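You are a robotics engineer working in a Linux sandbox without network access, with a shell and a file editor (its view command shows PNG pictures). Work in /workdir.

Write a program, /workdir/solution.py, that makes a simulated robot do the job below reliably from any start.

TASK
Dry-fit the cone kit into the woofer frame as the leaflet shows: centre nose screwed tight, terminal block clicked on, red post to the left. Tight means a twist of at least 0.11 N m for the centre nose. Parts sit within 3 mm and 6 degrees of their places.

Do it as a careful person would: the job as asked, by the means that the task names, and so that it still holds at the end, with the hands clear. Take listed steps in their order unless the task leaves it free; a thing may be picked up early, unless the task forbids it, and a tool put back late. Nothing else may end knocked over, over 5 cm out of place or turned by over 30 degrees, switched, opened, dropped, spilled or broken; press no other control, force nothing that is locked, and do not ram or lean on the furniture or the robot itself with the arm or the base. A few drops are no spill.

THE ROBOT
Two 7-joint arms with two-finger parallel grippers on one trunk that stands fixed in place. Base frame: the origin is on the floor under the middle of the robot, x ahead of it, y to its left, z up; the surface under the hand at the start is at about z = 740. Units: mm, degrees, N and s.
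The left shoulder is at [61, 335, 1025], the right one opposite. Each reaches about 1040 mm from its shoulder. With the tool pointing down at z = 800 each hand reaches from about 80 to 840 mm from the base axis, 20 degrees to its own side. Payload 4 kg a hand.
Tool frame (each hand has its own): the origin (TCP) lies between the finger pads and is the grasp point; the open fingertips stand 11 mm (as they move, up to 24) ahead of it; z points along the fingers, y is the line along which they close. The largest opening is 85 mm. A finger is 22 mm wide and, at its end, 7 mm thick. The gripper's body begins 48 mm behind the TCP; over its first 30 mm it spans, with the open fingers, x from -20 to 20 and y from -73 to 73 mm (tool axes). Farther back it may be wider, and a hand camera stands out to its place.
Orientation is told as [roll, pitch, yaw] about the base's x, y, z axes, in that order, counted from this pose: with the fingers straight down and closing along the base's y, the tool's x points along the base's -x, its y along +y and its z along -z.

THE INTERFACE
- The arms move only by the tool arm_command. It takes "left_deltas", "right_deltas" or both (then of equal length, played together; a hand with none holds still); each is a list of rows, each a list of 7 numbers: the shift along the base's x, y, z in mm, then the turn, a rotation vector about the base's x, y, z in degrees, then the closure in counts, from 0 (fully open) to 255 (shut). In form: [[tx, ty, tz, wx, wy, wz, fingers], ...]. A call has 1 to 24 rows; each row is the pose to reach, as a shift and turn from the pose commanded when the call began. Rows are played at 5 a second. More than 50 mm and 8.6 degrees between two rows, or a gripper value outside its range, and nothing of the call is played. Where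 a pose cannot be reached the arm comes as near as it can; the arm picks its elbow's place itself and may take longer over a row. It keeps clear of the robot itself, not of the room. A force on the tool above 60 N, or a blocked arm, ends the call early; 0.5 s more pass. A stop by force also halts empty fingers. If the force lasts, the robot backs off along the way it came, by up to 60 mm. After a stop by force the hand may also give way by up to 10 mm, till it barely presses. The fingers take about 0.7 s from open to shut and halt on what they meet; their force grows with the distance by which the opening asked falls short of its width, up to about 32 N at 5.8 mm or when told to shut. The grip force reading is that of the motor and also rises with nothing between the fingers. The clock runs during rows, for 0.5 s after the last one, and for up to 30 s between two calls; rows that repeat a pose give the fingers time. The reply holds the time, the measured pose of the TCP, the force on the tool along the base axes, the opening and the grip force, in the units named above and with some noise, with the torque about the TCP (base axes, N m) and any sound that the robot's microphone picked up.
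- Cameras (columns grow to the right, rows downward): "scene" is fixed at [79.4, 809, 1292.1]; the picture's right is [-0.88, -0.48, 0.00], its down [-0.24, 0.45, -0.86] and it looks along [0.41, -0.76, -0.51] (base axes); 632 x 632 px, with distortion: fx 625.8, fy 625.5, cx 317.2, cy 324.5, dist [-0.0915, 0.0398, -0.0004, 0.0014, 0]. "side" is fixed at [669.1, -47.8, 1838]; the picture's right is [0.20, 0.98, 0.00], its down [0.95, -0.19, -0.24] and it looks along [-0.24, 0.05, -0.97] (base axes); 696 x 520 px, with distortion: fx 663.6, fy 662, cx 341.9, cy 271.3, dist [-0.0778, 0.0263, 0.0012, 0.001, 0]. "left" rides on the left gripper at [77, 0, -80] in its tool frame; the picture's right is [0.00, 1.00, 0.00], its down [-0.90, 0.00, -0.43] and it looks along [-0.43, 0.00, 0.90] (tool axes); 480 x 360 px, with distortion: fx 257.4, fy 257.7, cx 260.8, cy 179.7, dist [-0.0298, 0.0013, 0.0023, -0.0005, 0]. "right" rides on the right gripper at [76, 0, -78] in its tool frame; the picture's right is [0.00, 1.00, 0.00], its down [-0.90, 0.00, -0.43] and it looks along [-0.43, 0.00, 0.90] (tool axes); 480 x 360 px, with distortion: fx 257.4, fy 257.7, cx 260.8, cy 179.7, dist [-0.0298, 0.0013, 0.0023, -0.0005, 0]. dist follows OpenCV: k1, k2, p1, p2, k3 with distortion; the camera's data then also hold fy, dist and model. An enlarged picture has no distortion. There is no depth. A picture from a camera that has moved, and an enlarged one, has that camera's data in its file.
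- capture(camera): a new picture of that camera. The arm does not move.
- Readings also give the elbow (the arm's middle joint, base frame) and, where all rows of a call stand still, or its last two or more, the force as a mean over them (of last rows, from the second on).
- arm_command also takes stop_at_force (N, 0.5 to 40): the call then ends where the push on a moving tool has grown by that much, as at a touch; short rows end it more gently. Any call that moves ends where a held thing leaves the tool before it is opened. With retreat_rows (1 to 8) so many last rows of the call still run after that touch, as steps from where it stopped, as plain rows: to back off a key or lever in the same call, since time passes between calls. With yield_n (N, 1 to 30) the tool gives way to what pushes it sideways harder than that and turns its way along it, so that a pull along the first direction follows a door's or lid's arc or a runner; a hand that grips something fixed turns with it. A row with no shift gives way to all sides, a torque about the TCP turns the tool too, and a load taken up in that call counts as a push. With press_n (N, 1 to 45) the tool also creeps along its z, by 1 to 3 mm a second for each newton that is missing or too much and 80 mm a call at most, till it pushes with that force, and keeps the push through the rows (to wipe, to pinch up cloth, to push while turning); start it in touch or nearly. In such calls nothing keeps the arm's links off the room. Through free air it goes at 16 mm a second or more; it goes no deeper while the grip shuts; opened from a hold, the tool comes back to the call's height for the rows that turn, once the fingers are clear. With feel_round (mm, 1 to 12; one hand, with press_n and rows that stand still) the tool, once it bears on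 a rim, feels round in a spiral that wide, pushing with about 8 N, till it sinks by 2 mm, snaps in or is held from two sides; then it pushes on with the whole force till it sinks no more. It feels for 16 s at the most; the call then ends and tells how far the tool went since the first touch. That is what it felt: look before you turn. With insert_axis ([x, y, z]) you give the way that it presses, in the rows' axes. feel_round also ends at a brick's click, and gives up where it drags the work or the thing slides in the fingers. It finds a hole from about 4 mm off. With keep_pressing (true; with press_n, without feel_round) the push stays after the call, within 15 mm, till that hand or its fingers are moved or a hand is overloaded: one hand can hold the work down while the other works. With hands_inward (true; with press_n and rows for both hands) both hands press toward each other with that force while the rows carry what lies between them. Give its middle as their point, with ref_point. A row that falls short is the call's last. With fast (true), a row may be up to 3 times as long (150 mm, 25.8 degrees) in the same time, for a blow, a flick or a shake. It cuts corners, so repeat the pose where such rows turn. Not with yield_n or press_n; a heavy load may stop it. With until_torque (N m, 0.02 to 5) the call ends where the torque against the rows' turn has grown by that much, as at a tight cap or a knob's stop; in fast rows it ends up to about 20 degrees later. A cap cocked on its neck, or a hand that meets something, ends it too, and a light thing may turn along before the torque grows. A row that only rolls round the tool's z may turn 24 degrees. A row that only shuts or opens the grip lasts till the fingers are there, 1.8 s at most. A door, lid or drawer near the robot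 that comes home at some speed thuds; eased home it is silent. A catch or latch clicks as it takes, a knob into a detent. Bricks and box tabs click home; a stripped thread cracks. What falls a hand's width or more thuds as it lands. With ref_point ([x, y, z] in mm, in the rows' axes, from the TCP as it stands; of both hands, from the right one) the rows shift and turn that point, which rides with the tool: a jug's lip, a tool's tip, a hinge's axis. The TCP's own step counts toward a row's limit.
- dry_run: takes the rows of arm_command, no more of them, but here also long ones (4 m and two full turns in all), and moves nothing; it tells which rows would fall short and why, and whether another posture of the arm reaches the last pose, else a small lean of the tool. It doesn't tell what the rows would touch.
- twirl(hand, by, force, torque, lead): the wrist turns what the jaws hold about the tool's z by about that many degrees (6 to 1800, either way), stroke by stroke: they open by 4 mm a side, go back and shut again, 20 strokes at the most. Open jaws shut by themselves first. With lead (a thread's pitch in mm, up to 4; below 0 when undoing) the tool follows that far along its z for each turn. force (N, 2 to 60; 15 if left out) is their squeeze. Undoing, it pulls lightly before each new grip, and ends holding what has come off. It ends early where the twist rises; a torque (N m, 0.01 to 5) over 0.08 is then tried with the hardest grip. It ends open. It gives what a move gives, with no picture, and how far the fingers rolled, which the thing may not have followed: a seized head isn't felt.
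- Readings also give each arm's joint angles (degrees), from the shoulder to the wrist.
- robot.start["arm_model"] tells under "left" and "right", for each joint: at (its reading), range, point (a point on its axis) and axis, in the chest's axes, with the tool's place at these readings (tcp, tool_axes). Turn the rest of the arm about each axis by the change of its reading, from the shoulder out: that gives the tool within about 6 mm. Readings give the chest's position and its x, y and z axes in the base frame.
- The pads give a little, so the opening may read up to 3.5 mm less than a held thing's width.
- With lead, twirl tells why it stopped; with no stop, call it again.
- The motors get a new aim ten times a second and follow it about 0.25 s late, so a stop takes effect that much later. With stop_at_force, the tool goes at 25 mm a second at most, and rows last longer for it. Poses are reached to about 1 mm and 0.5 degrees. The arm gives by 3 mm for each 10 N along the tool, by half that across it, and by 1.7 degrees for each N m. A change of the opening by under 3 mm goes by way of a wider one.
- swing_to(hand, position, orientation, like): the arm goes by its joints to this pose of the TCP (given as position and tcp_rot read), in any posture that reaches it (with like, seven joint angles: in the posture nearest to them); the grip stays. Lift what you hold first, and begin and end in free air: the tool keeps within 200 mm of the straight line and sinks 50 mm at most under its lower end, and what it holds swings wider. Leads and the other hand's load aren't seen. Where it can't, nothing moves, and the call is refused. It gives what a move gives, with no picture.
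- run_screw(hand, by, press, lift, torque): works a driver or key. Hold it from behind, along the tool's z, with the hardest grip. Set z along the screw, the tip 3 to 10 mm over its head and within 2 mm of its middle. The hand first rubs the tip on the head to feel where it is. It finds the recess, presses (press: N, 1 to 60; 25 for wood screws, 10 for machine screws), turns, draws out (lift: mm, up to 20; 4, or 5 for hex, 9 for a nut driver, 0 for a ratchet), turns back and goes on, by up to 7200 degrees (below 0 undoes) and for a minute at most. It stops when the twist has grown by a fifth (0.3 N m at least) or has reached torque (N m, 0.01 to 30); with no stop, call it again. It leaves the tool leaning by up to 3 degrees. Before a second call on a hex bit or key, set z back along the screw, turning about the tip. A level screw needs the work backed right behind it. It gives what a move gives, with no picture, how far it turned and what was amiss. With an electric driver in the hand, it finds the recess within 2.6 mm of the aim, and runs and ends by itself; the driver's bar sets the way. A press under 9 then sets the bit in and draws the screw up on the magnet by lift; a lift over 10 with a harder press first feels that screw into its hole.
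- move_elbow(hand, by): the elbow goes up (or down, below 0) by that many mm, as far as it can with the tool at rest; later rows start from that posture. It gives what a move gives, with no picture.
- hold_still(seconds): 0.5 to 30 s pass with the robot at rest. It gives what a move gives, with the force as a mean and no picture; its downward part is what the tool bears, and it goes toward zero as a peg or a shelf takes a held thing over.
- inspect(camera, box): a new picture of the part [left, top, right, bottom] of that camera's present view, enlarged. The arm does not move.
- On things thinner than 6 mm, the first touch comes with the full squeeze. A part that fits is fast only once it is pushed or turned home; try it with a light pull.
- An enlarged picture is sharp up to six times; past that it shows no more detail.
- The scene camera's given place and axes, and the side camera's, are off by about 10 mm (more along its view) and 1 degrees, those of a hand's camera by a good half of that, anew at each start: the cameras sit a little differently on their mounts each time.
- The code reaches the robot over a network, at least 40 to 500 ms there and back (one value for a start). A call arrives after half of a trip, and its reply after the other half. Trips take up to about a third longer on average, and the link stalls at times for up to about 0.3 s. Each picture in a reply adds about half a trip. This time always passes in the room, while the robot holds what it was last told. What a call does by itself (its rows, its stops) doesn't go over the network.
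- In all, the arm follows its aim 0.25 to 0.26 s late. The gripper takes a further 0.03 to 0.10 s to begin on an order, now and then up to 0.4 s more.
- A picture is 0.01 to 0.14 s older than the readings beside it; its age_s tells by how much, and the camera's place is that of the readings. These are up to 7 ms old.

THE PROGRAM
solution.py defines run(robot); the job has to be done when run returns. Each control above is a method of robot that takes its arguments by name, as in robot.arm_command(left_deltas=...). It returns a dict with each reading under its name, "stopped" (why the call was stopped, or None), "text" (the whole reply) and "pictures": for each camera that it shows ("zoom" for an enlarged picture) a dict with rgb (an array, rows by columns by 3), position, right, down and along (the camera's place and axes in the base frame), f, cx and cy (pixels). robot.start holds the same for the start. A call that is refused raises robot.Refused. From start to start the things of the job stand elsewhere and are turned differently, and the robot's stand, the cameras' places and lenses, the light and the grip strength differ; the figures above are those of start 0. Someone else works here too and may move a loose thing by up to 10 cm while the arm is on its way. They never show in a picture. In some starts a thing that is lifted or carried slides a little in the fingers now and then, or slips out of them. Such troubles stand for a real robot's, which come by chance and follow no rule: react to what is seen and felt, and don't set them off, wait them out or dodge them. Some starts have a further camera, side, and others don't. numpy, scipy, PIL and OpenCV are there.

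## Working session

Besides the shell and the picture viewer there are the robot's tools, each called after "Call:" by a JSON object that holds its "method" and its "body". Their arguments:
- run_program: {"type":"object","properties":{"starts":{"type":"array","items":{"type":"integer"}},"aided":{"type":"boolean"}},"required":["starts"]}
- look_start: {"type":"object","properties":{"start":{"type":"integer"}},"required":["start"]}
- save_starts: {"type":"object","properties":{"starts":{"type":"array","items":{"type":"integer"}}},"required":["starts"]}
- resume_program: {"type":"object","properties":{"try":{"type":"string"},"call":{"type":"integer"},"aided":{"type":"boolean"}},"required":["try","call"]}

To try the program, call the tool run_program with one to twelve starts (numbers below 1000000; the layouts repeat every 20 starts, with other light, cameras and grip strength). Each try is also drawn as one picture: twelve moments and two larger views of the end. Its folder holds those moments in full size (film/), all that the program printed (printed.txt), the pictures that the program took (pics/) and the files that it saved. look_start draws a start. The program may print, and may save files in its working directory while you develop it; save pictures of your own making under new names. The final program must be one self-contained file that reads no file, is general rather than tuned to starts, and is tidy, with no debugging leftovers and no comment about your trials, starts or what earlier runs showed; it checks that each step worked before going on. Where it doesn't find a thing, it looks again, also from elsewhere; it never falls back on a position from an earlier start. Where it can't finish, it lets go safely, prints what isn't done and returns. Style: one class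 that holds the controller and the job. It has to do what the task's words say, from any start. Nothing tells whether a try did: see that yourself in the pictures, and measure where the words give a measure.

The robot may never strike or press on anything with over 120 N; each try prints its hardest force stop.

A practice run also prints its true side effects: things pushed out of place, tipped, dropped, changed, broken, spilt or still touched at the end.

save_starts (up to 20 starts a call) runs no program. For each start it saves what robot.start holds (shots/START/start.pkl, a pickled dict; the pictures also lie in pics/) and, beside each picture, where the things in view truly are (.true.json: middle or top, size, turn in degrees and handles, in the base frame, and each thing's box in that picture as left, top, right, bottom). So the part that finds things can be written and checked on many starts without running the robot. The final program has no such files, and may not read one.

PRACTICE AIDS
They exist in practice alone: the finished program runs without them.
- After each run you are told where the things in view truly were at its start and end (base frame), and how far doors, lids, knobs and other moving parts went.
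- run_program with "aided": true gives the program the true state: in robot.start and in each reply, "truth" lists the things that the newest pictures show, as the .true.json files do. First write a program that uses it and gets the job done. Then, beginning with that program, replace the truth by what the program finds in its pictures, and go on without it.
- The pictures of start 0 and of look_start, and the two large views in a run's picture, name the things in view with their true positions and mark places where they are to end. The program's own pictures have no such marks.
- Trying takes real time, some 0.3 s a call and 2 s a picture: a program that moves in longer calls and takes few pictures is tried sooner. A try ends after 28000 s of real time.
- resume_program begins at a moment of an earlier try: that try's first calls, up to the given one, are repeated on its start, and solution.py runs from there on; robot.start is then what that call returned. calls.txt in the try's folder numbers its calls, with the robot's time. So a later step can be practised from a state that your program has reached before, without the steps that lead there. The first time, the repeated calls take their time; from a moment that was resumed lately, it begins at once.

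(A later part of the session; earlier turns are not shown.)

```bash
cd /workdir && sed -n 521,1012p src/p3.py
```

```text
        view = self.photo(hand, apply(self.frame[hand], [RIM_Z * UP]), 110)
        pose, quality = best_fit([view], self.frame_model(), round_about(self.frame[hand], 2), [1.5, 1.5, 0, 0, 0, 0.3],
                                 (2, 1, 0.6), self.shade(hand, behind_load=True))
        print(f'   frame q{quality:.2f}', (pose[:2, 3] - self.frame[hand][:2, 3]).round(1), round(yaw_of(pose) - yaw_of(self.frame[hand]), 1), 'yaw', round(self.aim[hand][3]), self.picno('frame'))  #D
        if quality > 0.38:
            self.update_frame(hand, pose)
        return quality > 0.38

    def sits_in(self, view, item):
        """Whether a view of the frame shows the part in its place."""
        part, start = item.part, self.frame[self.hand] @ item.pose
        pose, quality = best_fit([view], part.fitted_model, round_about(start, 2),
                                 [2, 2, 0, 0, 0, 0 if part.closing is None else 2], (2, 1, 0.6), self.shade(self.hand))
        o = np.linalg.inv(start) @ pose; print(f'   check {part.name[:6]} q{quality:.2f}', o[:2, 3].round(1), round(yaw_of(o), 1), has_colour(view, part, pose), self.dbg, self.picno('check'))  #D
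        return quality > 0.4 and norm((pose - start)[:2, 3]) < part.leeway and has_colour(view, part, pose)

    def astray(self, items):
        """Measures the frame and tells which of these fitted parts are not seen in their places from either side."""
        for side in (0, 1):
            view = self.see_frame(self.hand, side)
            items = [item for item in items if not self.sits_in(view, item)]
            if not items:
                break
        return items

    def note_perched(self, kinds):
        """Adds a part of these kinds to the loose ones if it has come to rest on the frame."""
        views = [self.see_frame(self.hand, 0)]
        self.picno('perched0')  #D
        views.append(self.see_frame(self.hand, 1))
        frame, name, found = self.frame[self.hand], kinds[0].name, []
        known = [*(apply(frame, body_of(item)) for item in self.fitted if item.part.name == name),
                 *(body_of(item) for item in self.loose), np.zeros(3)]
        over_places = [frame @ shifted(place, rise * UP) for place in self.places_for(kinds[0])
                       for rise in np.arange(0, kinds[0].entry - place[2, 3] + 6, 6)]
        for part in kinds:
            starts = likely_poses(views, part, frame, np.vstack(known)) + over_places * (part is kinds[0])
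            spread = [5, 5, 5, 10, 10, 0 if part.closing is None else 10]
            pose, quality = best_fit(views, part.model, starts, spread, (5, 3, 1.5, 0.8, 0.6))
            found.append(thing(part, pose, (quality - max(doubt(view, part, pose) for view in views)) * part.trust))
        item = max(found, key=lambda item: item.quality)
        print('   perched', [(round(float(i.quality), 2), *(apply(i.pose, (i.part.body.min(0) + i.part.body.max(0)) / 2) - frame[:3, 3]).round().astype(int).tolist(), int(tilt_of(i.pose))) for i in found], self.picno('perched'), [(*map(int, t['centre'] - frame[:3, 3]), t['tilt']) for t in self.last_truth if t['name'] == name and norm((t['centre'] - frame[:3, 3])[:2]) < 130])  #D
        if item.quality > 0.45 and self.is_perched(item):
            self.loose.append(item)

    def peer(self, spot, kinds, ahead, yaw=None, side=0):
        """Looks round a spot of the table for a missing part, so many degrees off the vertical."""
        if self.missing(kinds[0]):
            point = np.array([*spot[:2], self.frame[self.hand][2, 3]])
            hand = self.hand_for(point)
            self.take_turn(hand)
            yaw = self.easy_yaw(hand, point) + SIDE[hand] * side if yaw is None else yaw
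            self.note_parts([self.look_at(hand, point, 170 - 2 * (ahead - 13), 340, ahead, yaw=yaw)], kinds)
            print('   search', kinds[0].name, spot.round(), ahead, [(i.pose[:2, 3].round(), round(yaw_of(i.pose)), [k is i.part for k in kinds].index(True), round(float(i.quality), 2)) for i in self.loose if i.part.name == kinds[0].name], self.picno('search'))  #D

    def search(self, part, spots):
        """Looks for a part, standing or fallen: where it has been, on the frame, under its rim and all over."""
        kinds = [part, *(each for each in FALLEN if each.name == part.name)]
        for attempt, side in enumerate((-120, 120, 0)):
            for spot in spots:
                self.peer(spot, kinds, 13, side=side)
            if self.missing(part) and spots:
                self.note_perched(kinds)
            if self.missing(part) and (attempt or not spots):
                views = self.survey()
                self.loose = []
                self.note_parts(views["left"] + views["right"], [*KIT.values(), *kinds[1:]])
                print('   search all', part.name, [(i.pose[:2, 3].round(), [k is i.part for k in kinds].index(True), round(float(i.quality), 2)) for i in self.loose if i.part.name == part.name], self.picno('search'))  #D
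            for bearing in np.arange(30.0 * attempt, 360, 60) if attempt else ():
                self.peer(self.frame[self.hand][:3, 3] + 50 * heading(bearing), kinds, 38, yaw=bearing - 180)

    # ------------------------------------------------------------ picking up and putting down

    def holding(self, hand):
        width = self.state[hand + "_width"]
        return (abs(width - self.load.part.width) < 3.6 and width > self.opening[hand] + 1.2
                and "left the tool" not in (self.state["stopped"] or ""))

    def squeeze(self, hand, by):
        """Sets how hard the load is held. True if it is."""
        self.set_fingers(hand, self.load.part.width - by)
        print('   squeeze', by, self.state[hand + '_width'], self.state[hand + '_grip_force'], end='')  #D
        return self.holding(hand)

    def best_grip(self, hand, item, manner="plain"):
        """The grip, in the part's axes, that has most room on its way in and has not failed yet; and its merit."""
        boxes = hand_boxes(item.part.width + (PINCH_SPARE if manner == "slanted" else item.part.spare))
        obstacles = self.obstacles(hand, but=None if manner == "slanted" else item)
        obstacles = np.vstack([obstacles[norm((obstacles - item.pose[:3, 3])[:, :2]) < 330], np.zeros(3)])
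        rated = []
        for grip, cost in grips_for(item.part, manner):
            tool = item.pose @ grip
            tries = sum(norm((tool - bad)[:3, 3]) < 8 and tool[:3, 0] @ bad[:3, 0] > 0.8 for _, bad in self.bad_grips)
            sight = norm((apply(tool, 0.7 * CAMERA_IN_TOOL) - self.frame[hand][:3, 3])[:2])
            if manner == "perched":
                cost += 0.5 * (180 - tilt_of(tool))
            elif sight < RIM_RADIUS + 0.7 * item.part.radius:
                cost += 7           # the rim would hide the part from the camera
            way = [backed_off(tool, by, manner) for by in (0, 35, 70)]
            rated.append((grip, min(self.merit(hand, stop, boxes, obstacles) for stop in way) - cost - 12 * tries))
        return max(rated, key=lambda pair: pair[1])

    def is_perched(self, item):
        return item.pose[2, 3] > self.frame[self.hand][2, 3] + 5

    def is_hemmed_in(self, hand, item):
        """Whether a part can be reached at a slant but not from above, by the room there is or by the misses."""
        blocked = self.best_grip(hand, item)[1] < BLOCKED or len(self.misses_at(item.pose[:3, 3])) % 3 == 2
        return blocked and not self.is_perched(item) and self.best_grip(hand, item, "slanted")[1] > BLOCKED

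    def pick(self, hand, item):
        """Grips a part and makes it the load. False if it is not where it was thought to be, or not caught."""
        part, pose, manner = item.part, item.pose, "perched" if self.is_perched(item) else "plain"
        grip, merit = self.best_grip(hand, item, manner)  #D
        grip, _ = self.best_grip(hand, item, manner)
        self.opening[hand], over = part.width + part.spare, part.height - part.tips
        room = clearance(item.pose @ grip, hand_boxes(self.opening[hand]), self.obstacles(hand, item))  #D
        self.bad_grips.append((hand, pose @ grip))
        if not self.travel(hand, backed_off(pose @ grip, over + 12, manner)):
            print('   no way', self.reading(hand).round(1), self.state['stopped'])  #D
            return False
        print(part.name, hand, 't', self.state['t'], 'at', self.aim[hand].round(), 'grip', coordinates(grip, 0).round(), 'room', round(room), round(merit), manner, end=' ')  #D
        if manner == "plain":
            pose, quality = best_fit([self.photo(hand, body_of(item), 20)], part.model, round_about(pose, 4),
                                     [8, 8, 0, 0, 0, 0 if part.closing is None else 8], hidden=self.shade(hand))
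            print(f'look q{quality:.2f}', (pose[:2, 3] - item.pose[:2, 3]).round(1), self.picno('look'))  #D
            if quality < 0.45:
                return False
        self.move(hand, backed_off(pose @ grip, over + 4, manner), step=10, rest=0)
        self.move(hand, pose @ grip, step=5, stop_at_force=4)
        if norm(self.reading(hand)[:3] - (pose @ grip)[:3, 3]) > (3 if manner == "plain" else 10):
            print('   blocked', self.reading(hand).round(1), (pose @ grip)[:3, 3].round(1), bool(self.state['stopped']))  #D
            return False
        if manner == "perched": print('short by', (self.reading(hand)[:3] - (pose @ grip)[:3, 3]).round(1))  #D
        if self.state["stopped"]:
            self.rise(hand, 1, rest=0)
        if not self.grip(hand, part, pose):
            print('   not held', self.state[hand + '_width'], self.state[hand + '_grip_force'])  #D
            return False
        self.bad_grips.pop()
        return True

    def drag_clear(self, hand, item):
        """Reaches in at a slant for a part that can't be gripped from above and draws it out. Tells where to."""
        grip, merit = self.best_grip(hand, item, "slanted")  #D
        grip, _ = self.best_grip(hand, item, "slanted")
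        tool, self.opening[hand] = item.pose @ grip, item.part.width + PINCH_SPARE
        outward = -tool[:3, 2] * [1, 1, 0] / norm(tool[:2, 2])
        self.bad_grips.append((hand, tool))
        print('   drag', item.part.name, hand, self.state['t'], item.pose[:2, 3].round(), coordinates(tool, 0).round(), round(merit))  #D
        if self.travel(hand, shifted(tool, -110 * tool[:3, 2]), rest=0):
            self.move(hand, tool, step=5, stop_at_force=3)
            print('   in', (self.reading(hand)[:3] - tool[:3, 3]).round(1), self.state[hand + '_joint angles'], self.state[hand + '_elbow'], bool(self.state['stopped']))  #D
            if norm(self.reading(hand)[:3] - tool[:3, 3]) < 6:
                self.set_fingers(hand, 0)
                self.move(hand, shifted(tool, 70 * outward + 2 * UP), step=5, stop_at_force=6)
                print('   out', self.state[hand + '_width'], (self.reading(hand)[:3] - tool[:3, 3]).round(1), self.state[hand + '_elbow'], bool(self.state['stopped']))  #D
                self.set_fingers(hand, item.part.width + PINCH_SPARE)
            self.move(hand, self.tool(hand) @ pose_of([0, 0, -110]), step=15, rest=0)
        self.restore_posture(hand)
        return tool[:3, 3] + 40 * outward

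    def grip(self, hand, part, pose):
        """Makes the part at that pose the load; the fingers centre it and square it up. True if they hold it."""
        held, tips = np.linalg.inv(self.tool(hand)) @ pose, tip_reach(part.width) * UP
        held = pose_of(tips, roll=np.degrees(np.arcsin(held[1, 2])) * np.sign(held[2, 2])) @ shifted(held, -tips)
        aside = held[1, 3] + (np.sign(held[1, 0]) - held[1, 0]) * ARC_MIDDLE * (part is ARC)
        self.load = thing(part, shifted(held, [0, -aside, 0]))
        return self.squeeze(hand, GENTLE)

    def measure_load(self, hand):
        """Sees where the part lies between the fingers. False if it is not seen at its depth and lean."""
        part, tool = self.load.part, self.tool(hand)
        view, turn = self.photo(hand, apply(tool, body_of(self.load)), 8), 0 if part.closing is None else 3
        starts = [tool @ pose_of([shift, 0, 0], yaw) for shift in (0, -2, 2, -4, 4, -6, 6) for yaw in {0, -turn, turn}]
        model, hidden = placed(part.model, self.load.pose), self.shade(hand)
        fits = [fit_model([view], model, start, [2, 2, 0, 0, 0, turn], (2, 1, 0.6), hidden) for start in starts]
        pose, quality = max(fits, key=lambda fit: fit[1] - 0.025 * norm((fit[0] - tool)[:3, 3]))
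        print('   hand', self.state[hand + '_width'], f'q{quality:.2f}', (np.linalg.inv(tool) @ pose)[:2, 3].round(1), yaw_of(np.linalg.inv(tool) @ pose).round(1), self.true_load(hand, pose @ self.load.pose), self.picno('hand'))  #D
        if quality > 0.45:
            self.load.pose = np.linalg.inv(tool) @ pose @ self.load.pose
        return quality > 0.45

    def true_load(self, hand, pose):  #D
        b = apply(pose, self.load.part.body); c = apply(pose, (self.load.part.body.min(0) + self.load.part.body.max(0)) / 2)  #D
        ts = [t for t in self.last_truth if t['name'] == self.load.part.name and norm(t['centre'] - c) < 40]  #D
        return [f"true {(self.tool(hand)[:3, :3].T @ (t['centre'] - c)).round(0)} tilt {t['tilt']}" for t in ts[:1]]  #D

    def let_go(self, hand):
        """Opens the fingers by as much as there is room for and draws them up."""
        if self.load:
            part, self.load = self.load.part, None
            self.set_fingers(hand, part.width + min(part.spare, 8))
        self.rise(hand, max(0, self.carrying_height(hand, self.tool(hand)) - self.aim[hand][2]), step=25, rest=0)

    def free_spot(self, hand, grips):
        """A pose on the table where the load has room, and so has the hand in each of these grips.

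        The arm leans its hand best when it is well stretched and the wrist swings sideways, toward the other arm.
        """
        part, obstacles, leans = self.load.part, self.obstacles(hand), min(map(tilt_of, grips)) < 155
        corners, table_z = self.table[:, 0], self.frame[hand][2, 3]
        spots = [spot for spot in cuboid((*corners.min(0), table_z), (*corners.max(0), table_z), 25)
                 if cv2.pointPolygonTest(self.table, spot[:2].tolist(), True) > min(part.radius, 45)]

        def appeal(spot):
            both_reach = all(self.lean_for(each, tool_pose(spot + 30 * UP)) < 0.1 for each in SIDE)
            room = min(norm((obstacles - spot)[:, :2]).min() - part.radius, 90)
            stretch = norm((spot - self.shoulder[hand])[:2])
            awkward = max(stretch - 580, 0) + leans * (max(460 - stretch, 0) + max(SIDE[hand] * spot[1] - 230, 0))
            return room + 30 * both_reach - 0.05 * norm((spot - self.aim[hand][:3])[:2]) - 0.3 * awkward

        def merit(pose):
            inward = SIDE[hand] * np.cross(pose[:3, 3] - self.shoulder[hand], UP)
            swing = sum(wrist_of(pose @ grip) - pose[:3, 3] for grip in grips) @ inward / norm(inward)
            return (min(self.merit(hand, pose @ grip, hand_boxes(part.width + part.spare), obstacles)
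< truncated lines 217-233 >
...and tells where it was let go.

        A part that had fallen over is tipped back up there: the fingers grip it anew, leaning, and swing over.
        """
        part, grips = self.load.part, [np.linalg.inv(self.load.pose)]
        self.opening[hand] = part.width - GENTLE
        if part.righted is not None:
            facing_top = grips[0][0, 0] > 0
            regrip = grip_pose(part, 180, 55 - tilt_of(part.righted)) if facing_top else grip_pose(part, 0, 55)
            grips += [regrip, part.righted @ regrip]
        spot = self.free_spot(hand, grips)
        tools = [spot @ grip for grip in grips]
        print('   set down', spot[:3, 3].round(), yaw_of(spot).round(), [coordinates(g, 0).round() for g in grips], self.state['t'])  #D
        landed = self.travel(hand, shifted(tools[0], 15 * UP), rest=0) and self.touch_down(hand, tools[0])
        if landed and part.righted is not None:
            self.move(hand, shifted(tools[1], 5 * UP), step=5, rest=0)
            self.move(hand, tools[1], step=2.5, stop_at_force=4)
            if self.grip(hand, part, spot) and self.rise(hand, 35, step=15, rest=0):
                self.move(hand, shifted(tools[2], 22 * UP))
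                self.touch_down(hand, tools[2])
        left_at = self.reading(hand)[:3]
        self.let_go(hand)
        if part.righted is not None:
            self.restore_posture(hand)
        return left_at

    # ------------------------------------------------------------ fitting

    def places_for(self, part):
        """The poses, in the frame's axes, that are still free for this part."""
        if part is ARC:
            slots = [pose_of(ARC_MIDDLE * heading(angle) + ARC.seat * UP, angle) for angle in (0.0, 90.0, 180.0, 270.0)]
            return [slot for slot in slots if not any(np.allclose(slot, item.pose) for item in self.fitted)]
        if part is BLOCK:
            return [pose_of([-PIN_RADIUS, 0, BLOCK.seat])]
        return [pose_of([0, 0, NOSE_TIGHT_Z if part is NOSE else part.seat])]

    def tool_for(self, hand, place, height):
        """The tool pose that holds the load over its place, with its foot that high above the table."""
        return shifted(self.frame[hand] @ place, (height - place[2, 3]) * UP) @ np.linalg.inv(self.load.pose)

    def load_at(self, hand, place):
        """Where the load's foot is, in the axes of its place."""
        return (np.linalg.inv(self.frame[hand] @ place) @ self.tool(hand) @ self.load.pose)[:3, 3]

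    def foot_height(self, hand):
        return (self.tool(hand) @ self.load.pose)[2, 3] - self.frame[hand][2, 3]

    def best_place(self, hand):
        """The place that the hand brings its load to most easily; None if it can't, holding it as it does."""
        part, obstacles = self.load.part, np.vstack([self.fixtures, np.zeros(3)])
        turns = range(0, 360, 15) if part.closing is None else [0]
        places = [place @ pose_of([0, 0, 0], turn) for place in self.places_for(part) for turn in turns]
        tools = [self.tool_for(hand, place, part.entry) for place in places]
        merits = [self.merit(hand, tool, self.outline_of_hand(hand), obstacles) - 20 * self.lean_for(hand, tool)
                  for tool in tools]
        best = int(np.argmax(merits))
        return places[best] if merits[best] > -10 and self.load.pose[2, 2] < -np.cos(np.radians(7)) else None

    def find_way_in(self, hand, place):
        """Starts the load into its place. Where it meets an edge it is lifted and tried at the likeliest other spot.

        The block is pressed at each try, until it clicks. True if the load has gone in.
        """
        part, self.sounds = self.load.part, ""
        spots = np.stack(np.meshgrid(*[np.arange(-3.5, 3.6, 0.25)] * 2, [0.0]), -1)[:, :, 0]
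        belief = np.exp(-0.5 * (norm(spots) / 1.3) ** 2)
        for _ in range(12):
            chance = gaussian_filter(belief, 2.6 * part.play, mode="constant")
            goal = place @ pose_of(spots[np.unravel_index(chance.argmax(), chance.shape)])
            self.settle(hand, self.tool_for(hand, goal, part.entry + 2.5))
            self.move(hand, self.tool_for(hand, goal, max(part.inside - 2, part.seat - 3)), step=1.2, stop_at_force=2)
            print('   probe', (np.linalg.inv(place) @ goal)[:2, 3].round(1), self.load_offset(hand, place), self.state[hand + '_width'], self.sounds)  #D
            if part is BLOCK and self.holding(hand):
                self.play(hand, [self.aim[hand]] * 6, press_n=10)
                print('   press', round(self.foot_height(hand), 1), self.sounds)  #D
            if not self.holding(hand):
                return False
            if self.foot_height(hand) < part.inside or part is BLOCK and "snap" in self.sounds:
                return part is not BLOCK or "snap" in self.sounds
            belief[norm((spots - self.load_at(hand, place))[..., :2]) < part.play] *= 0.15
        return False

    def slide_home(self, hand, place):
        """Lowers a round part along the centre post. True if it rests at the height of its seat."""
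        part = self.load.part
        start = min(part.seat + 7, part.inside - 1)
        for attempt in range(4):
            if self.foot_height(hand) > start + 3:
                self.move(hand, self.tool_for(hand, place, start), step=5, rest=0, stop_at_force=4)
            if self.holding(hand):
                self.settle(hand, self.tool_for(hand, place, start))
                self.move(hand, self.tool_for(hand, place, part.seat - 4), step=1.5, stop_at_force=2.5 + 1.5 * attempt)
            print('   lower', self.load_offset(hand, place), self.state[hand + '_width'], self.sounds)  #D
            if not self.holding(hand) or self.foot_height(hand) < part.seat + 1.8:
                break
        return self.holding(hand) and self.foot_height(hand) < part.seat + 2.8

    def ease_into_place(self, hand, place):
        """Sets an arc, which has play in the rim, to the middle of its place. True if it is still held."""
        self.settle(hand, self.tool_for(hand, place, ARC.seat + 1.2))
        print('   eased', self.load_offset(hand, place), self.state[hand + '_contact_force'])  #D
        return self.holding(hand)

    def load_offset(self, hand, place):  #D
        o = np.linalg.inv(self.frame[hand] @ place) @ self.tool(hand) @ self.load.pose  #D
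        return [*o[:2, 3].round(1).tolist(), round(float(yaw_of(o)), 1), round(float(self.foot_height(hand)), 1)]  #D

    def twirl(self, hand, by):
        """Turns the nose on its thread. Gives how far the fingers rolled."""
        self.accept(self.robot.twirl(hand=hand, by=by, force=20, torque=0.14, lead=np.sign(by) * THREAD_PITCH))
        self.aim[hand], self.opening[hand] = self.reading(hand), self.state[hand + "_width"]
        print('   twirl', self.state['t'], self.state['fingers rolled'], self.aim[hand].round(1), round(self.foot_height(hand), 1), self.state['stopped'])  #D
        return abs(self.state["fingers rolled"])

    def screw_tight(self, hand):
        """Turns the nose down its thread and tightens it. False if it jammed at the start and was undone."""
        def on_axis(yaw):
            foot = max(NOSE.seat - THREAD_PITCH * rolled / 360, NOSE_TIGHT_Z)
            return np.array([*apply(self.frame[hand], (foot + NOSE.tips + tip_reach(NOSE.width)) * UP), yaw, 0, 0])

        rolled = 0.0
        if abs(self.load.pose[0, 3]) > 1.5:
            self.set_fingers(hand, NOSE.width + 8)
            self.move(hand, on_axis(self.aim[hand][3]), step=5)
        for _ in range(8):
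            rolled += self.twirl(hand, 720)
            if self.state["stopped"] and rolled > 0.8 * THREAD_TURNS * 360:
                break
            self.move(hand, on_axis(self.aim[hand][3]))
        easy = self.easy_yaw(hand, self.aim[hand][:3])
        self.move(hand, on_axis(easy + np.clip(self.aim[hand][3] - easy, -110, 140)))
        if rolled < 0.8 * THREAD_TURNS * 360:
            self.twirl(hand, -min(rolled + 180, 1800))
            self.squeeze(hand, FIRM)
            return False
        self.set_fingers(hand, 0)
        self.play(hand, [self.aim[hand]] * 4, press_n=8)
        for _ in range(3):
            before = self.aim[hand][3]  #D
            self.play(hand, [self.aim[hand] - [0, 0, 0, 0.5 * min(row, 18), 0, 0] for row in range(1, 25)],
                      until_torque=NOSE_TORQUE)
            print('   tighten', round(self.aim[hand][3] - before, 1), self.state[hand + '_moment'], self.state[hand + '_width'], round(self.foot_height(hand), 1), (self.state['stopped'] or '')[:70], self.sounds)  #D
            if "torque grew" in (self.state["stopped"] or "") or self.state[hand + "_moment"][2] > NOSE_TORQUE_ENOUGH:
                self.play(hand, [self.aim[hand] - [0, 0, 0, 1.2, 0, 0]] * 2)        # let go under a forward twist
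                print('   last twist', self.state[hand + '_moment'])  #D
                return True
        self.let_go(hand)
        raise RuntimeError("the centre nose does not get tight")

    def insert(self, hand, place):
        """Carries the load over its place and fits it. False if it is lost, has slid or won't go in."""
        part = self.load.part
        return (self.travel(hand, self.tool_for(hand, place, part.entry + 14)) and self.squeeze(hand, FIRM)
                and self.measure_load(hand) and self.measure_frame(hand)
                and self.move(hand, self.tool_for(hand, place, part.entry + 2.5), step=4, rest=0, stop_at_force=3)
                and self.find_way_in(hand, place)
                and (part.closing is not None or self.slide_home(hand, place))
                and (part is not ARC or self.ease_into_place(hand, place))
                and (part is not NOSE or self.screw_tight(hand)))

    def withdraw(self, hand):
        """Draws the load clear of the frame: out from under the treble cone, and up. False if it is stuck or lost."""
        outward = (self.tool(hand) - self.frame[hand])[:3, 3] * [1, 1, 0]
        if self.holding(hand) and 20 < norm(outward) < 55 and any(item.part is TREBLE for item in self.fitted):
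            self.move(hand, shifted(self.tool(hand), 14 * outward / norm(outward) + 11 * UP), step=3, stop_at_force=4)
        by = POST_Z + 14 - self.foot_height(hand) if self.holding(hand) else 0
        return (by < 3 or self.rise(hand, by, step=4, rest=0, stop_at_force=7)) and self.holding(hand)

    def choose(self, part):
        """Of the loose parts of this kind, the one that is easiest to pick up."""
        def ease(item):
            hand = self.hand_for(item.pose[:3, 3])
            return min(self.best_grip(hand, item)[1], 15) + 3 * (hand == self.hand) + 100 * self.is_perched(item)

        items = [item for item in self.loose if item.part.name == part.name]
        if not items:
            raise RuntimeError(f"the {part.name} was not found")
        return max(items, key=ease)

    def mend(self):
        """Checks the fitted parts that show and lie loose in their places, and fits anew those that are astray."""
        showing = [item for item in self.fitted if item.part in (ARC, BLOCK)]
        for item in self.astray(showing or [item for item in self.fitted[-1:] if item.part is not NOSE]):
            print('## mend', item.part.name)  #D
            self.forget(item)
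            self.fit_part(item.part, [self.frame[self.hand][:3, 3]])

    def fit_part(self, part, spots=()):
        """One step of the leaflet, begun anew when the part has been moved, has slipped or won't go in."""
        disturbed = False
        for _ in range(14):
            self.search(part, spots)
            if disturbed and not any(map(self.is_perched, self.loose)):
                self.mend()
                self.search(part, spots)
                disturbed = False
            item = self.choose(part)
            hand = self.hand_for(item.pose[:3, 3])
            self.take_turn(hand)
            if self.is_hemmed_in(hand, item):
                spots = [self.drag_clear(hand, item)]
                self.forget(item)
                continue
            picked, spots = self.pick(hand, item), [item.pose[:3, 3]]
            self.forget(item)
            place = self.best_place(hand) if picked and item.part is part and not self.is_perched(item) else None
            done = place is not None and self.insert(hand, place)
            on_frame = place is not None or self.is_perched(item)
            disturbed |= on_frame
            if picked and not done and (not on_frame or self.withdraw(hand)):
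                spots = [self.set_down(hand), *spots]
                self.truths(part.name, 'MOVED')  #D
                continue
            stuck = picked and not done and self.holding(hand)
            self.let_go(hand)
            spots.append(self.reading(hand)[:3])
            if place is not None and (done or part in SELF_SEATING or stuck and part is BLOCK):
                self.fitted.append(thing(part, place))
                seated = not self.astray(self.fitted[-1:])
                self.truths(part.name, (done, seated))  #D
                if seated:
                    return
                self.fitted.pop()
            else: self.truths(part.name, 'MISSED')  #D
        raise RuntimeError(f"the {part.name} could not be fitted")

    def picno(self, tag=''):  #D
        h = self.hand  #D
        self.log = getattr(self, 'log', []) + [dict(tag=tag, n=self.zooms, hand=h, tool=self.tool(h), width=self.state[h + '_width'], mount=self.mount[h], balance=self.balance[h], frame=self.frame[h], load=self.load and (self.load.part.name, self.load.pose), fitted=[(i.part.name, i.pose) for i in self.fitted])]  #D
        __import__('pickle').dump(self.log, open('log.pkl', 'wb'))  #D
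        return '#%d' % self.zooms  #D

    def truths(self, name, tag):  #D
        good = tag == (True, True)  #D
        r = self.state if good or 'truth' not in self.robot.start else self.robot.capture(camera='scene')  #D
        f = self.frame[self.hand][:2, 3]  #D
        print('   =>', tag if isinstance(tag, str) else tuple(map(bool, tag)), self.state['t'], [(t['name'][:6], *map(int, t['centre']), int(t['yaw']), t['tilt']) for t in r.get('truth', []) if t['name'] == name and (not good or norm(t['centre'][:2] - f) < 110)], np.round(self.ext))  #D

    def run(self):
        try:
            self.get_bearings()
            for part in STEPS:
                self.fit_part(part)
            self.mend()
            print("The woofer is dry-fitted.")
        except (RuntimeError, self.robot.Refused) as trouble:
            left = [part.name for part in STEPS]
            for item in self.fitted:
                left.remove(item.part.name)
            print(f"Stopped: {trouble}. Not done: {', '.join(left)}.")
        if self.load and self.withdraw(self.hand):
            self.set_down(self.hand)
        if self.frame:
            self.let_go(self.hand)
            self.park(self.hand)


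def run(robot):
    WooferJob(robot).run()
```

Call:
{"method": "run_program", "body": {"starts": [0,1,7,15], "aided": true}}

```text
start 0: the program ran to its end; ended at 768 s after 402 calls; force stops 0; side effects: none; picture: runs/031_start0/film.png
truly, at the start (base frame, mm): voice coil middle [595.0, -3.0, 769.0], turned 69.0 degrees; spider ring middle [417.0, 442.0, 746.0], turned -2.0 degrees; woofer cone middle [387.0, 259.0, 755.0], turned -1.0 degrees; treble cone middle [548.0, -85.0, 750.0], turned 114.0 degrees; gasket arc middle [414.0, -143.0, 745.0], turned -142.0 degrees; gasket arc middle [470.0, -402.0, 745.0], turned 118.0 degrees; gasket arc middle [543.0, -230.0, 745.0], turned 81.0 degrees; gasket arc middle [359.0, -275.0, 745.0], turned 64.0 degrees; centre nose middle [660.0, -270.0, 760.0], turned 178.0 degrees; terminal block middle [642.0, -324.0, 750.0], turned -57.0 degrees; woofer frame middle [466.0, 60.0, 782.0], turned -90.0 degrees; leaflet middle [799.0, 97.0, 873.0], turned -95.0 degrees
truly, at the end (base frame, mm): voice coil middle [480.0, 59.0, 781.0], turned 64.0 degrees; spider ring middle [480.0, 60.0, 782.0], turned 26.0 degrees; woofer cone middle [460.0, 103.0, 827.0], turned 3.0 degrees; treble cone middle [548.0, -85.0, 750.0], turned 114.0 degrees; gasket arc middle [414.0, -143.0, 745.0], turned -142.0 degrees; gasket arc middle [470.0, -402.0, 745.0], turned 118.0 degrees; gasket arc middle [543.0, -230.0, 745.0], turned 81.0 degrees; gasket arc middle [359.0, -275.0, 745.0], turned 64.0 degrees; centre nose middle [660.0, -270.0, 760.0], turned 178.0 degrees; terminal block middle [642.0, -324.0, 750.0], turned -57.0 degrees; bezel ring middle [360.0, 620.0, 755.0], turned -90.0 degrees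; round grille middle [460.0, 620.0, 744.0], turned -90.0 degrees; torn driver middle [560.0, 620.0, 754.0], turned -90.0 degrees; woofer frame middle [466.0, 60.0, 782.0], turned -90.0 degrees
## mend spider ring
## FAILED the spider ring was not found

start 1: the program ran to its end; ended at 402 s after 204 calls; force stops 0; side effects: none; picture: runs/031_start1/film.png
truly, at the start (base frame, mm): voice coil middle [317.0, 32.0, 769.0], turned -172.0 degrees; spider ring middle [316.0, 366.0, 746.0], turned -149.0 degrees; woofer cone middle [546.0, 275.0, 755.0], turned -111.0 degrees; treble cone middle [577.0, -84.0, 750.0], turned -76.0 degrees; gasket arc middle [436.0, -374.0, 745.0], turned 78.0 degrees; gasket arc middle [365.0, -259.0, 745.0], turned -159.0 degrees; gasket arc middle [544.0, -337.0, 745.0], turned -86.0 degrees; gasket arc middle [484.0, -95.0, 745.0], turned -129.0 degrees; centre nose middle [684.0, -200.0, 760.0], turned -164.0 degrees; terminal block middle [712.0, -281.0, 750.0], turned -27.0 degrees; woofer frame middle [466.0, 60.0, 782.0], turned -90.0 degrees; leaflet middle [761.0, 116.0, 873.0], turned -92.0 degrees
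truly, at the end (base frame, mm): voice coil middle [481.0, 60.0, 781.0], turned -6.0 degrees; spider ring middle [473.0, 75.0, 805.0], turned -153.0 degrees; woofer cone middle [546.0, 275.0, 755.0], turned -111.0 degrees; treble cone middle [577.0, -84.0, 750.0], turned -76.0 degrees; gasket arc middle [436.0, -374.0, 745.0], turned 78.0 degrees; gasket arc middle [365.0, -259.0, 745.0], turned -159.0 degrees; gasket arc middle [544.0, -337.0, 745.0], turned -86.0 degrees; gasket arc middle [484.0, -95.0, 745.0], turned -129.0 degrees; centre nose middle [684.0, -200.0, 760.0], turned -164.0 degrees; terminal block middle [712.0, -281.0, 750.0], turned -27.0 degrees; bezel ring middle [360.0, 620.0, 755.0], turned -90.0 degrees; round grille middle [460.0, 620.0, 744.0], turned -90.0 degrees; woofer frame middle [466.0, 60.0, 782.0], turned -90.0 degrees
## FAILED the spider ring was not found

start 7: the program ran to its end; ended at 412 s after 199 calls; force stops 0; side effects: none; picture: runs/031_start7/film.png
truly, at the start (base frame, mm): voice coil middle [536.0, 89.0, 769.0], turned 59.0 degrees; spider ring middle [399.0, 273.0, 746.0], turned -167.0 degrees; woofer cone middle [561.0, 291.0, 755.0], turned 56.0 degrees; treble cone middle [457.0, -219.0, 750.0], turned -96.0 degrees; gasket arc middle [317.0, -14.0, 745.0], turned -62.0 degrees; gasket arc middle [389.0, -449.0, 745.0], turned -96.0 degrees; gasket arc middle [661.0, -311.0, 745.0], turned -38.0 degrees; gasket arc middle [312.0, -137.0, 745.0], turned -119.0 degrees; centre nose middle [636.0, -179.0, 760.0], turned -34.0 degrees; terminal block middle [443.0, -367.0, 750.0], turned -144.0 degrees; woofer frame middle [467.0, -40.0, 782.0], turned -90.0 degrees; leaflet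 middle [789.0, 46.0, 873.0], turned -93.0 degrees; torn driver middle [560.0, 520.0, 754.0], turned -90.0 degrees
truly, at the end (base frame, mm): voice coil middle [480.0, -41.0, 781.0], turned 55.0 degrees; spider ring middle [468.0, 13.0, 820.0], turned -166.0 degrees; woofer cone middle [561.0, 291.0, 755.0], turned 56.0 degrees; treble cone middle [457.0, -219.0, 750.0], turned -96.0 degrees; gasket arc middle [317.0, -14.0, 745.0], turned -62.0 degrees; gasket arc middle [389.0, -449.0, 745.0], turned -96.0 degrees; gasket arc middle [661.0, -311.0, 745.0], turned -38.0 degrees; gasket arc middle [312.0, -137.0, 745.0], turned -119.0 degrees; centre nose middle [636.0, -179.0, 760.0], turned -34.0 degrees; terminal block middle [443.0, -367.0, 750.0], turned -144.0 degrees; bezel ring middle [360.0, 520.0, 755.0], turned -90.0 degrees; round grille middle [460.0, 520.0, 744.0], turned -90.0 degrees; torn driver middle [560.0, 520.0, 754.0], turned -90.0 degrees; driver middle [440.0, 620.0, 754.0], turned -90.0 degrees
## FAILED the spider ring was not found

start 15: the program ran to its end; ended at 1696 s after 756 calls; force stops 0; side effects: none; picture: runs/031_start15/film.png
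truly, at the start (base frame, mm): voice coil middle [443.0, 104.0, 769.0], turned -135.0 degrees; spider ring middle [567.0, 83.0, 746.0], turned 145.0 degrees; woofer cone middle [493.0, 252.0, 755.0], turned 92.0 degrees; treble cone middle [614.0, -211.0, 750.0], turned -178.0 degrees; gasket arc middle [303.0, -224.0, 745.0], turned -58.0 degrees; gasket arc middle [373.0, -415.0, 745.0], turned -75.0 degrees; gasket arc middle [429.0, -288.0, 745.0], turned -167.0 degrees; gasket arc middle [578.0, -358.0, 745.0], turned -176.0 degrees; centre nose middle [423.0, -220.0, 760.0], turned 178.0 degrees; terminal block middle [597.0, -305.0, 750.0], turned 12.0 degrees; woofer frame middle [466.0, -90.0, 782.0], turned -90.0 degrees; leaflet middle [761.0, -140.0, 873.0], turned -91.0 degrees
truly, at the end (base frame, mm): voice coil middle [478.0, -76.0, 781.0], turned -115.0 degrees; spider ring middle [479.0, -76.0, 782.0], turned 173.0 degrees; woofer cone middle [478.0, -76.0, 803.0], turned 118.0 degrees; treble cone middle [506.0, -92.0, 816.0], turned -152.0 degrees; gasket arc middle [303.0, -224.0, 745.0], turned -58.0 degrees; gasket arc middle [373.0, -415.0, 745.0], turned -75.0 degrees; gasket arc middle [429.0, -288.0, 745.0], turned -167.0 degrees; gasket arc middle [578.0, -358.0, 745.0], turned -176.0 degrees; centre nose middle [425.0, -204.0, 760.0], turned -173.0 degrees; terminal block middle [597.0, -305.0, 750.0], turned 12.0 degrees; bezel ring middle [360.0, 470.0, 755.0], turned -90.0 degrees; round grille middle [460.0, 470.0, 744.0], turned -90.0 degrees; torn driver middle [560.0, 470.0, 754.0], turned -90.0 degrees; woofer frame middle [465.0, -78.0, 782.0], turned -80.0 degrees
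## FAILED the treble cone could not be fitted
```

```bash
cd /workdir && for s in 0 1 7; do echo "=== $s"; grep -vE '^(MOUNT|LOOSE)' runs/031_start$s/dbg.txt | grep -E 'DROP|perched|short by|##|=>|blocked|not held|check|search all|no way' | cut -c1-260; done
```

```text
=== 0
   squeeze 3.0 25.9 11.3   DROP voice coil [ 22. -12.  93.] 100.0
   perched [(0.7, 21, -11, 66, 4), (0.12, 20, -11, 66, 86)] #21 [(20, -12, 65, 5)]
voice coil left t 129.2 at [498.  53. 870. 155.   4.   0.] grip [  0.   0.  58. -45.   0.   0.] room 13 9 perched short by [-0.1  1.5 -0.5]
   => MOVED 151.7 [('voice ', 362, -70, 769, 65, 0)] [-416.  142.]
   check voice  q0.82 [ 0.1 -0.6] -0.0 True frame q0.90 [-0.1 -0.1] 0.1 #27
   => (True, True) 196.9 [('voice ', 480, 59, 781, 64, 0)] [-416.  142.]
   check voice  q0.81 [ 0.2 -0.6] 0.0 True frame q0.89 [ 0.1 -0.2] 0.1 #28
   squeeze 3.0 32.8 14.4   DROP spider ring [-11.  70. 108.] 221.5
   perched [(0.87, -11, 69, 84, 0)] #32 [(-10, 67, 84, 0)]
spider ring left t 244.4 at [469. 131. 865. 182.   0.   1.] grip [ 0.  0. 28. 30.  0.  0.] room 15 14 perched short by [ 0.  -1.6  0.5]
   => MOVED 262.9 [('spider', 364, -20, 746, 27, 0)] [-416.  142.]
   check voice  q0.96 [ 0.2 -0.8] 0.0 True frame q0.88 [-0.1 -0.5] 0.1 #34
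   check spider q0.70 [ 0.5 -0.8] -0.0 True frame q0.92 [-0.1 -0.3] 0.1 #38
   => (True, True) 308.7 [('spider', 480, 60, 782, 26, 0)] [-416.  142.]
   check spider q0.67 [ 0.5 -0.9] 0.0 True frame q0.91 [-0.1 -0.1] 0.1 #39
   squeeze 3.0 33.0 12.1   DROP woofer cone [-24.  52. 107.] 330.8
   perched [(0.64, -20, 39, 85, 38)] #43 [(-20, 42, 87, 10)]
woofer cone left t 356.7 at [466.  69. 864. 290.  38.   6.] grip [  0.   0.  34. 165.   0.   0.] room 16 -3 perched short by [ 0.8 -6.   5.5]
   squeeze 3.0 30.7 0.0   not held 30.7 0.0
   => MISSED 363.2 [('woofer', 459, 103, 827, 3, 10)] [-416.  144.]
   perched [(0.48, -16, 46, 74, 28)] #47 [(-21, 41, 87, 10)]
woofer cone left t 398.7 at [478.  87. 858. 281.  26. -11.] grip [  0.   0.  34. 135.   0.   0.] room 13 -2 perched    blocked [474.7  91.9 847.9 280.6  26.3 -10.6] [470.   99.8 830.6] True
   => MISSED 402.0 [('woofer', 460, 103, 827, 3, 9)] [-416.  144.]
   perched [(0.43, -16, 46, 72, 30)] #51 [(-19, 43, 87, 9)]
   perched [(0.38, -27, 45, 73, 28)] #55 [(-19, 43, 87, 9)]
   search all woofer cone [] #63
   perched [(0.42, -15, 44, 75, 14)] #73 [(-19, 43, 87, 9)]
   search all woofer cone [] #81
   check spider q0.06 [0.8 2.6] -0.0 True frame q0.57 [ 0.4 -0.2] 0.2 #87
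   check spider q0.16 [-0.  -0.1] -0.0 True frame q0.56 [-0.6  0.3] 0.2 #88
## mend spider ring
   perched [(0.13, 0, 0, 41, 13)] #91 [(1, 0, 42, 0)]
   perched [(0.12, 0, 0, 38, 14)] #94 [(0, 0, 42, 0)]
   search all spider ring [] #102
   perched [(0.11, 0, 0, 38, 12)] #111 [(0, 0, 42, 0)]
   search all spider ring [] #119
## FAILED the spider ring was not found
=== 1
   squeeze 3.0 26.3 10.5   DROP voice coil [-15.  -3. 105.] 101.1
   perched [(0.69, -40, -11, 76, 60), (0.16, -40, -11, 76, 29)] #21 [(-38, -11, 76, 60)]
voice coil left t 130.9 at [408.  37. 873. 204.  26.   2.] grip [  14.   -0.   56. -180.  -35.    0.] room 9 -21 perched short by [ 0.3 -0.3  0.5]
   => MOVED 161.2 [('voice ', 325, -59, 769, -6, 0)] [-420.  141.]
   check voice  q0.84 [0.6 0. ] -0.0 True frame q0.92 [0.  0.2] 0.2 #27
   => (True, True) 206.4 [('voice ', 481, 60, 781, -6, 0)] [-420.  141.]
   check voice  q0.86 [0.6 0. ] 0.0 True frame q0.92 [ 0.  -0.5] 0.1 #28
   squeeze 3.0 32.9 11.2   DROP spider ring [-27.  50. 107.] 231.1
   perched [(0.29, -12, 23, 51, 66)] #32 [(-5, 14, 65, 119)]
   perched [(0.4, -11, 22, 68, 60)] #35 [(-6, 15, 65, 119)]
   search all spider ring [] #43
   perched [(0.31, -9, 17, 68, 76)] #52 [(-5, 14, 65, 119)]
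   search all spider ring [] #60
## FAILED the spider ring was not found
=== 7
   squeeze 3.0 26.4 15.8   DROP voice coil [  9.  20. 106.] 111.1
   perched [(0.77, 6, 22, 65, 3), (0.14, 6, 29, 70, 74)] #21 [(6, 21, 65, 5)]
voice coil left t 139.8 at [485. -20. 870. 251.   4.   0.] grip [   0.    0.   58. -165.    0.    0.] room 12 10 perched short by [ 1.1 -0.2  0.1]
   => MOVED 163.8 [('voice ', 451, 142, 769, 59, 0)] [-412.  146.]
   check voice  q0.47 [-1.1 -0. ] 0.0 True frame q0.54 [0.3 0.5] 0.5 #27
   => (True, True) 214.9 [('voice ', 480, -41, 781, 55, 0)] [-412.  146.]
   check voice  q0.46 [-1.5 -0.2] -0.0 True frame q0.52 [ 0.  -0.2] 0.4 #28
   squeeze 3.0 31.8 12.5   DROP spider ring [-15.  61. 106.] 240.7
   perched [(0.33, -13, 57, 77, 26)] #32 [(-11, 52, 80, 15)]
   perched [(0.33, -13, 58, 72, 15)] #35 [(-11, 51, 80, 15)]
   search all spider ring [] #43
   perched [(0.36, -12, 56, 76, 16)] #52 [(-12, 53, 80, 15)]
   search all spider ring [] #60
## FAILED the spider ring was not found
```

```bash
cd /workdir && for s in 15; do echo "=== $s"; grep -vE '^(MOUNT|LOOSE)' runs/031_start$s/dbg.txt | grep -E 'DROP|perched|short by|##|=>|blocked|not held|check|search all|no way' | cut -c1-230; done; cat lg.py; sed -n 735,756p src/p3.py
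```

```text
=== 15
   squeeze 3.0 25.6 4.3   DROP voice coil [ -5.  23. 106.] 111.3
   perched [(0.88, -3, 30, 65, 0), (0.24, -3, 30, 68, 90)] #21 [(-2, 29, 65, 0)]
voice coil left t 138.9 at [477. -62. 870. 275.   0.  -0.] grip [   0.    0.   58. -120.    0.    0.] room 17 17 perched short by [0.5 0.1 0.1]
   => MOVED 161.7 [('voice ', 366, 54, 769, -126, 0)] [-368.  155.]
   check voice  q0.65 [-0.1 -0.2] 0.0 True frame q0.90 [-0.2  0.2] 0.1 #27
   => (True, True) 209.8 [('voice ', 480, -91, 781, -126, 0)] [-368.  155.]
   check voice  q0.66 [-0.2 -0.1] 0.0 True frame q0.90 [-0.  -0.1] 0.0 #28
   squeeze 3.0 32.8 7.5   DROP spider ring [ 14.  28. 105.] 233.3
   perched [(0.94, 14, 29, 85, 9)] #32 [(14, 30, 85, 9)]
spider ring left t 258.4 at [498. -56. 866. 253.  -9.  -2.] grip [ 0.  0. 28. 45.  0.  0.] room 24 15 perched short by [ 0.3  0.2 -0.2]
   => MOVED 279.0 [('spider', 416, 79, 746, 147, 0)] [-368.  155.]
   check voice  q0.66 [-0.2 -0.2] -0.0 True frame q0.89 [0.2 0.2] 0.1 #34
   check spider q0.19 [ 2.5 -0. ] -0.0 True frame q0.89 [-0.3 -0.3] 0.1 #36
   check spider q0.19 [-0.6 -0.9] 0.0 True frame q0.92 [0.2 0.1] 0.1 #37
   => (False, False) 320.2 [('spider', 415, 81, 746, 162, 0)] [-368.  155.]
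   check voice  q0.65 [0.  0.1] -0.0 True frame q0.89 [ 0.1 -0.3] 0.1 #39
   check spider q0.58 [ 1.1 -0.4] 0.0 True frame q0.91 [-0.2  0.1] 0.1 #43
   => (True, True) 368.6 [('spider', 481, -90, 782, 163, 0)] [-368.  155.]
   check spider q0.60 [ 1.1 -0.4] 0.0 True frame q0.90 [ 0.2 -0.2] 0.1 #44
   squeeze 3.0 31.5 4.3   DROP woofer cone [  1.  37. 107.] 394.2
   perched [(0.46, 0, -5, 82, 13)] #48 [(2, 37, 83, 6)]
woofer cone left t 420.9 at [ 476. -107.  871.  224.   12.   -7.] grip [   0.    0.   34. -135.    0.    0.] room 11 4 perched short by [-0.5 -3.4  6. ]
   squeeze 3.0 29.3 0.1   not held 29.3 0.1
   => MISSED 432.8 [('woofer', 468, -45, 827, 110, 9)] [-368.  155.]
   perched [(0.5, -12, 40, 84, 41)] #52 [(-11, 44, 87, 9)]
woofer cone right t 471.6 at [ 462.  -68.  872. -249.  -20.  -13.] grip [  6.  -6.  33. -45.  20.   0.] room 18 -2 perched short by [-1.1 -0.7  1.8]
   => MOVED 491.4 [('woofer', 456, 92, 755, 108, 0)] [-368.  155.]
   check spider q0.60 [ 0.9 -0.7] 0.0 True frame q0.78 [ 0.5 -0.3] 0.1 #54
   check woofer q1.00 [-0.6  0.2] -0.0 True frame q0.87 [ 0.7 -0.3] 0.1 #58
   => (True, True) 558.6 [('woofer', 479, -90, 803, 108, 0)] [-368.  155.]
   check woofer q1.00 [-0.6  0.1] -0.0 True frame q0.88 [-0.  -0.1] 0.1 #59
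   no way [ 616.6 -244.1  925.  -149.2   -6.    -2.3] None
   search all treble cone [(array([ 613., -210.]), 0, 1.0)] #67
   squeeze 3.0 49.6 3.8   DROP treble cone [ 32. -29. 107.] 630.3
   perched [(0.22, 2, 0, 80, 16), (0.41, 21, -13, 86, 48)] #71 [(26, -21, 77, 30)]
   perched [(0.21, 1, 0, 80, 18), (0.67, 20, -15, 77, 69)] #74 [(26, -21, 77, 30)]
treble cone right t 681.7 at [ 476. -145.  856.  -19.  -29.   48.] grip [ 7.  0. 23.  0. 20.  0.] room 0 -150 perched    blocked [ 488.6 -137.1  849.4  -19.8  -30.5   48.7] [ 507.7 -111.   825.4] True
   => MISSED 685.5 [('treble', 506, -92, 816, -152, 28)] [-368.  155.]
   perched [(0.23, -1, -2, 68, 11), (0.25, -76, -56, 97, 31)] #80 [(28, -16, 76, 28)]
   check woofer q1.00 [-0.6  0.1] -0.0 True frame q0.88 [-0. -0.] 10.0 #83
   => MISSED 754.8 [('treble', 506, -92, 816, -152, 28)] [-368.  155.]
   perched [(0.24, -1, -2, 69, 4), (0.25, 11, -97, 90, 29)] #88 [(28, -16, 76, 28)]
   perched [(0.19, -1, -2, 71, 5), (0.25, -69, -60, 122, 49)] #92 [(27, -16, 76, 28)]
   search all treble cone [(array([ 438., -213.]), 1, 0.51)] #100
   => MISSED 848.4 [('treble', 506, -92, 816, -152, 28)] [-368.  155.]
   perched [(0.21, -1, -2, 69, 7), (0.39, 17, -99, 84, 50)] #106 [(28, -16, 76, 28)]
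   perched [(0.19, 2, -1, 75, 16), (0.36, 8, -100, 82, 46)] #109 [(28, -16, 76, 28)]
   search all treble cone [(array([ 437., -212.]), 1, 0.54)] #117
   => MISSED 982.8 [('treble', 506, -92, 816, -152, 28)] [-400.  155.]
   perched [(0.17, 0, -2, 72, 3), (0.31, 13, -100, 82, 38)] #122 [(28, -15, 76, 28)]
   perched [(0.2, -1, -2, 73, 7), (0.3, 7, -97, 87, 38)] #126 [(27, -14, 76, 28)]
   search all treble cone [(array([ 439., -218.]), 1, 0.49)] #134
   perched [(0.22, 2, -1, 75, 20), (0.44, 21, -9, 77, 45)] #137 [(28, -16, 76, 28)]
   perched [(0.23, 21, -15, 77, 27), (0.42, 27, -7, 83, 60)] #140 [(27, -16, 76, 28)]
   search all treble cone [(array([ 439., -218.]), 1, 0.49)] #148
   => MISSED 1214.3 [('treble', 506, -92, 816, -152, 28)] [-400.  155.]
   perched [(0.21, 2, 0, 75, 20), (0.34, -29, -88, 90, 80)] #153 [(28, -16, 76, 28)]
   squeeze 3.0 47.2 0.1   not held 47.2 0.1
   => MISSED 1265.8 [('treble', 506, -92, 816, -152, 28)] [-400.  155.]
   perched [(0.25, 16, -19, 63, 35), (0.38, 12, -98, 99, 51)] #160 [(28, -16, 76, 28)]
   perched [(0.24, 1, -1, 71, 23), (0.37, 18, -10, 83, 71)] #166 [(28, -16, 76, 28)]
   => MISSED 1434.6 [('treble', 506, -92, 816, -152, 28)] [-435.  155.]
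   perched [(0.19, -1, -2, 75, 12), (0.35, 10, -98, 89, 30)] #172 [(28, -15, 76, 28)]
   perched [(0.15, 1, -2, 71, 13), (0.4, 10, -100, 87, 48)] #176 [(28, -15, 76, 28)]
   search all treble cone [(array([ 437., -213.]), 1, 0.49)] #184
   => MISSED 1537.9 [('treble', 506, -92, 816, -152, 28)] [-435.  155.]
   perched [(0.19, 2, -1, 76, 22), (0.36, 4, -100, 84, 54)] #189 [(28, -16, 76, 28)]
   perched [(0.22, 2, -1, 74, 19), (0.3, 6, -96, 93, 34)] #193 [(28, -17, 76, 28)]
   search all treble cone [(array([ 439., -217.]), 1, 0.5)] #201
   perched [(0.22, -1, -2, 71, 3), (0.39, 10, -99, 87, 27)] #204 [(28, -16, 76, 28)]
   => MISSED 1692.0 [('treble', 506, -92, 816, -152, 28)] [-489.  155.]
## FAILED the treble cone could not be fitted
"""offline access to logged pictures: from lg import *"""
import json,glob,pickle,sys
exec(open('/workdir/src/p1.py').read()); exec(open('/workdir/src/p2.py').read()); exec(open('/workdir/src/p3.py').read())
np.set_printoptions(suppress=True,linewidth=200,precision=2)
def zooms(run): return sorted(glob.glob(f'/workdir/runs/{run}/pics/*_zoom.png'),key=lambda f:int(f.split('/')[-1].split('_')[0]))
def zpic(run,n):
    f=zooms(run)[n]; d=json.load(open(f[:-4]+'.json')); d['rgb']=cv2.imread(f)[...,::-1].copy(); return d
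def log(run): return pickle.load(open(f'/workdir/runs/{run}/log.pkl','rb'))
def lview(run,e,n=None): return make_view(zpic(run,e['n'] if n is None else n),e['mount'],e['balance'])
def job(e):
    j=WooferJob.__new__(WooferJob); h=e['hand']; j.hand=h
    j.tool=lambda hand:e['tool']; j.state={h+'_width':e['width']}; j.frame={'left':e['frame'],'right':e['frame']}
    j.load=e["load"] and thing(KIT[e["load"][0]],e["load"][1])
    j.fitted=[thing(KIT[a],b) for a,b in e["fitted"]]
    return j
def draw(view,model,pose,k=1.3,reach=.6,hidden=None,txt=''):
    im=cv2.resize(np.clip(view.image,0,255).astype(np.uint8)[...,::-1],None,fx=k,fy=k,interpolation=cv2.INTER_CUBIC).copy()
    m=match_edges(view,model,pose,reach,hidden) if model is not None else None
    if m is not None:
        u=project(view,apply(pose,m.points)); g=abs(((u-m.pixels)*m.normals).sum(1))
        for p,ok in zip(u,m.found&(g<max(.8,.35*pixels_per_mm(view,pose[:3,3])))):
            cv2.circle(im,tuple(np.round(((p+.5)*k-.5)*16).astype(int)),14,(0,255,0) if ok else (0,0,255),-1,shift=4)
    cv2.putText(im,txt,(3,14),0,.5,(255,255,0),1)
    return im
def crop(im,view,point,half,k=1.3,out=400):
    c=project(view,point)*k; r=int(half*pixels_per_mm(view,point)*k)
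    return cv2.resize(cv2.getRectSubPix(im,(2*r,2*r),tuple(map(float,c))),(out,out),interpolation=cv2.INTER_CUBIC)
def sheet(T,cols,out='/workdir/pics/m1.png'):
    h=max(t.shape[0] for t in T); w=max(t.shape[1] for t in T)
    T=[cv2.copyMakeBorder(t,0,h-t.shape[0],0,w-t.shape[1],0) for t in T]
    while len(T)%cols: T.append(np.zeros_like(T[0]))
    cv2.imwrite(out,np.vstack([np.hstack(T[i:i+cols]) for i in range(0,len(T),cols)]))
            swing = sum(wrist_of(pose @ grip) - pose[:3, 3] for grip in grips) @ inward / norm(inward)
            return (min(self.merit(hand, pose @ grip, hand_boxes(part.width + part.spare), obstacles)
                        - 10 * self.lean_for(hand, pose @ grip) for grip in grips)
                    + 0.3 * appeal(pose[:3, 3]) + 0.4 * swing * leans)

        poses = [pose_of(spot, yaw) for spot in sorted(spots, key=appeal)[-30:] for yaw in range(0, 360, 30)]
        return max(poses, key=merit)

    def touch_down(self, hand, tool):
        """Lowers the load onto the table, with the tool at about that pose, and opens. True if it got there."""
        self.move(hand, shifted(tool, -6 * UP), step=2.5, stop_at_force=2.5)
        print('   down', self.state['t'], (self.reading(hand) - coordinates(tool, self.aim[hand][3])).round(1), self.state[hand + '_joint angles'], self.state[hand + '_width'], (self.state['stopped'] or '')[:60])  #D
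        landed = self.holding(hand) and self.reading(hand)[2] < tool[2, 3] + 5
        part, self.load = self.load.part, None
        self.set_fingers(hand, part.width + part.spare)
        return landed

    def set_down(self, hand):
        """Puts the load on a free spot of the table and tells where it was let go.

        A part that had fallen over is tipped back up there: the fingers grip it anew, leaning, and swing over.
        """
```

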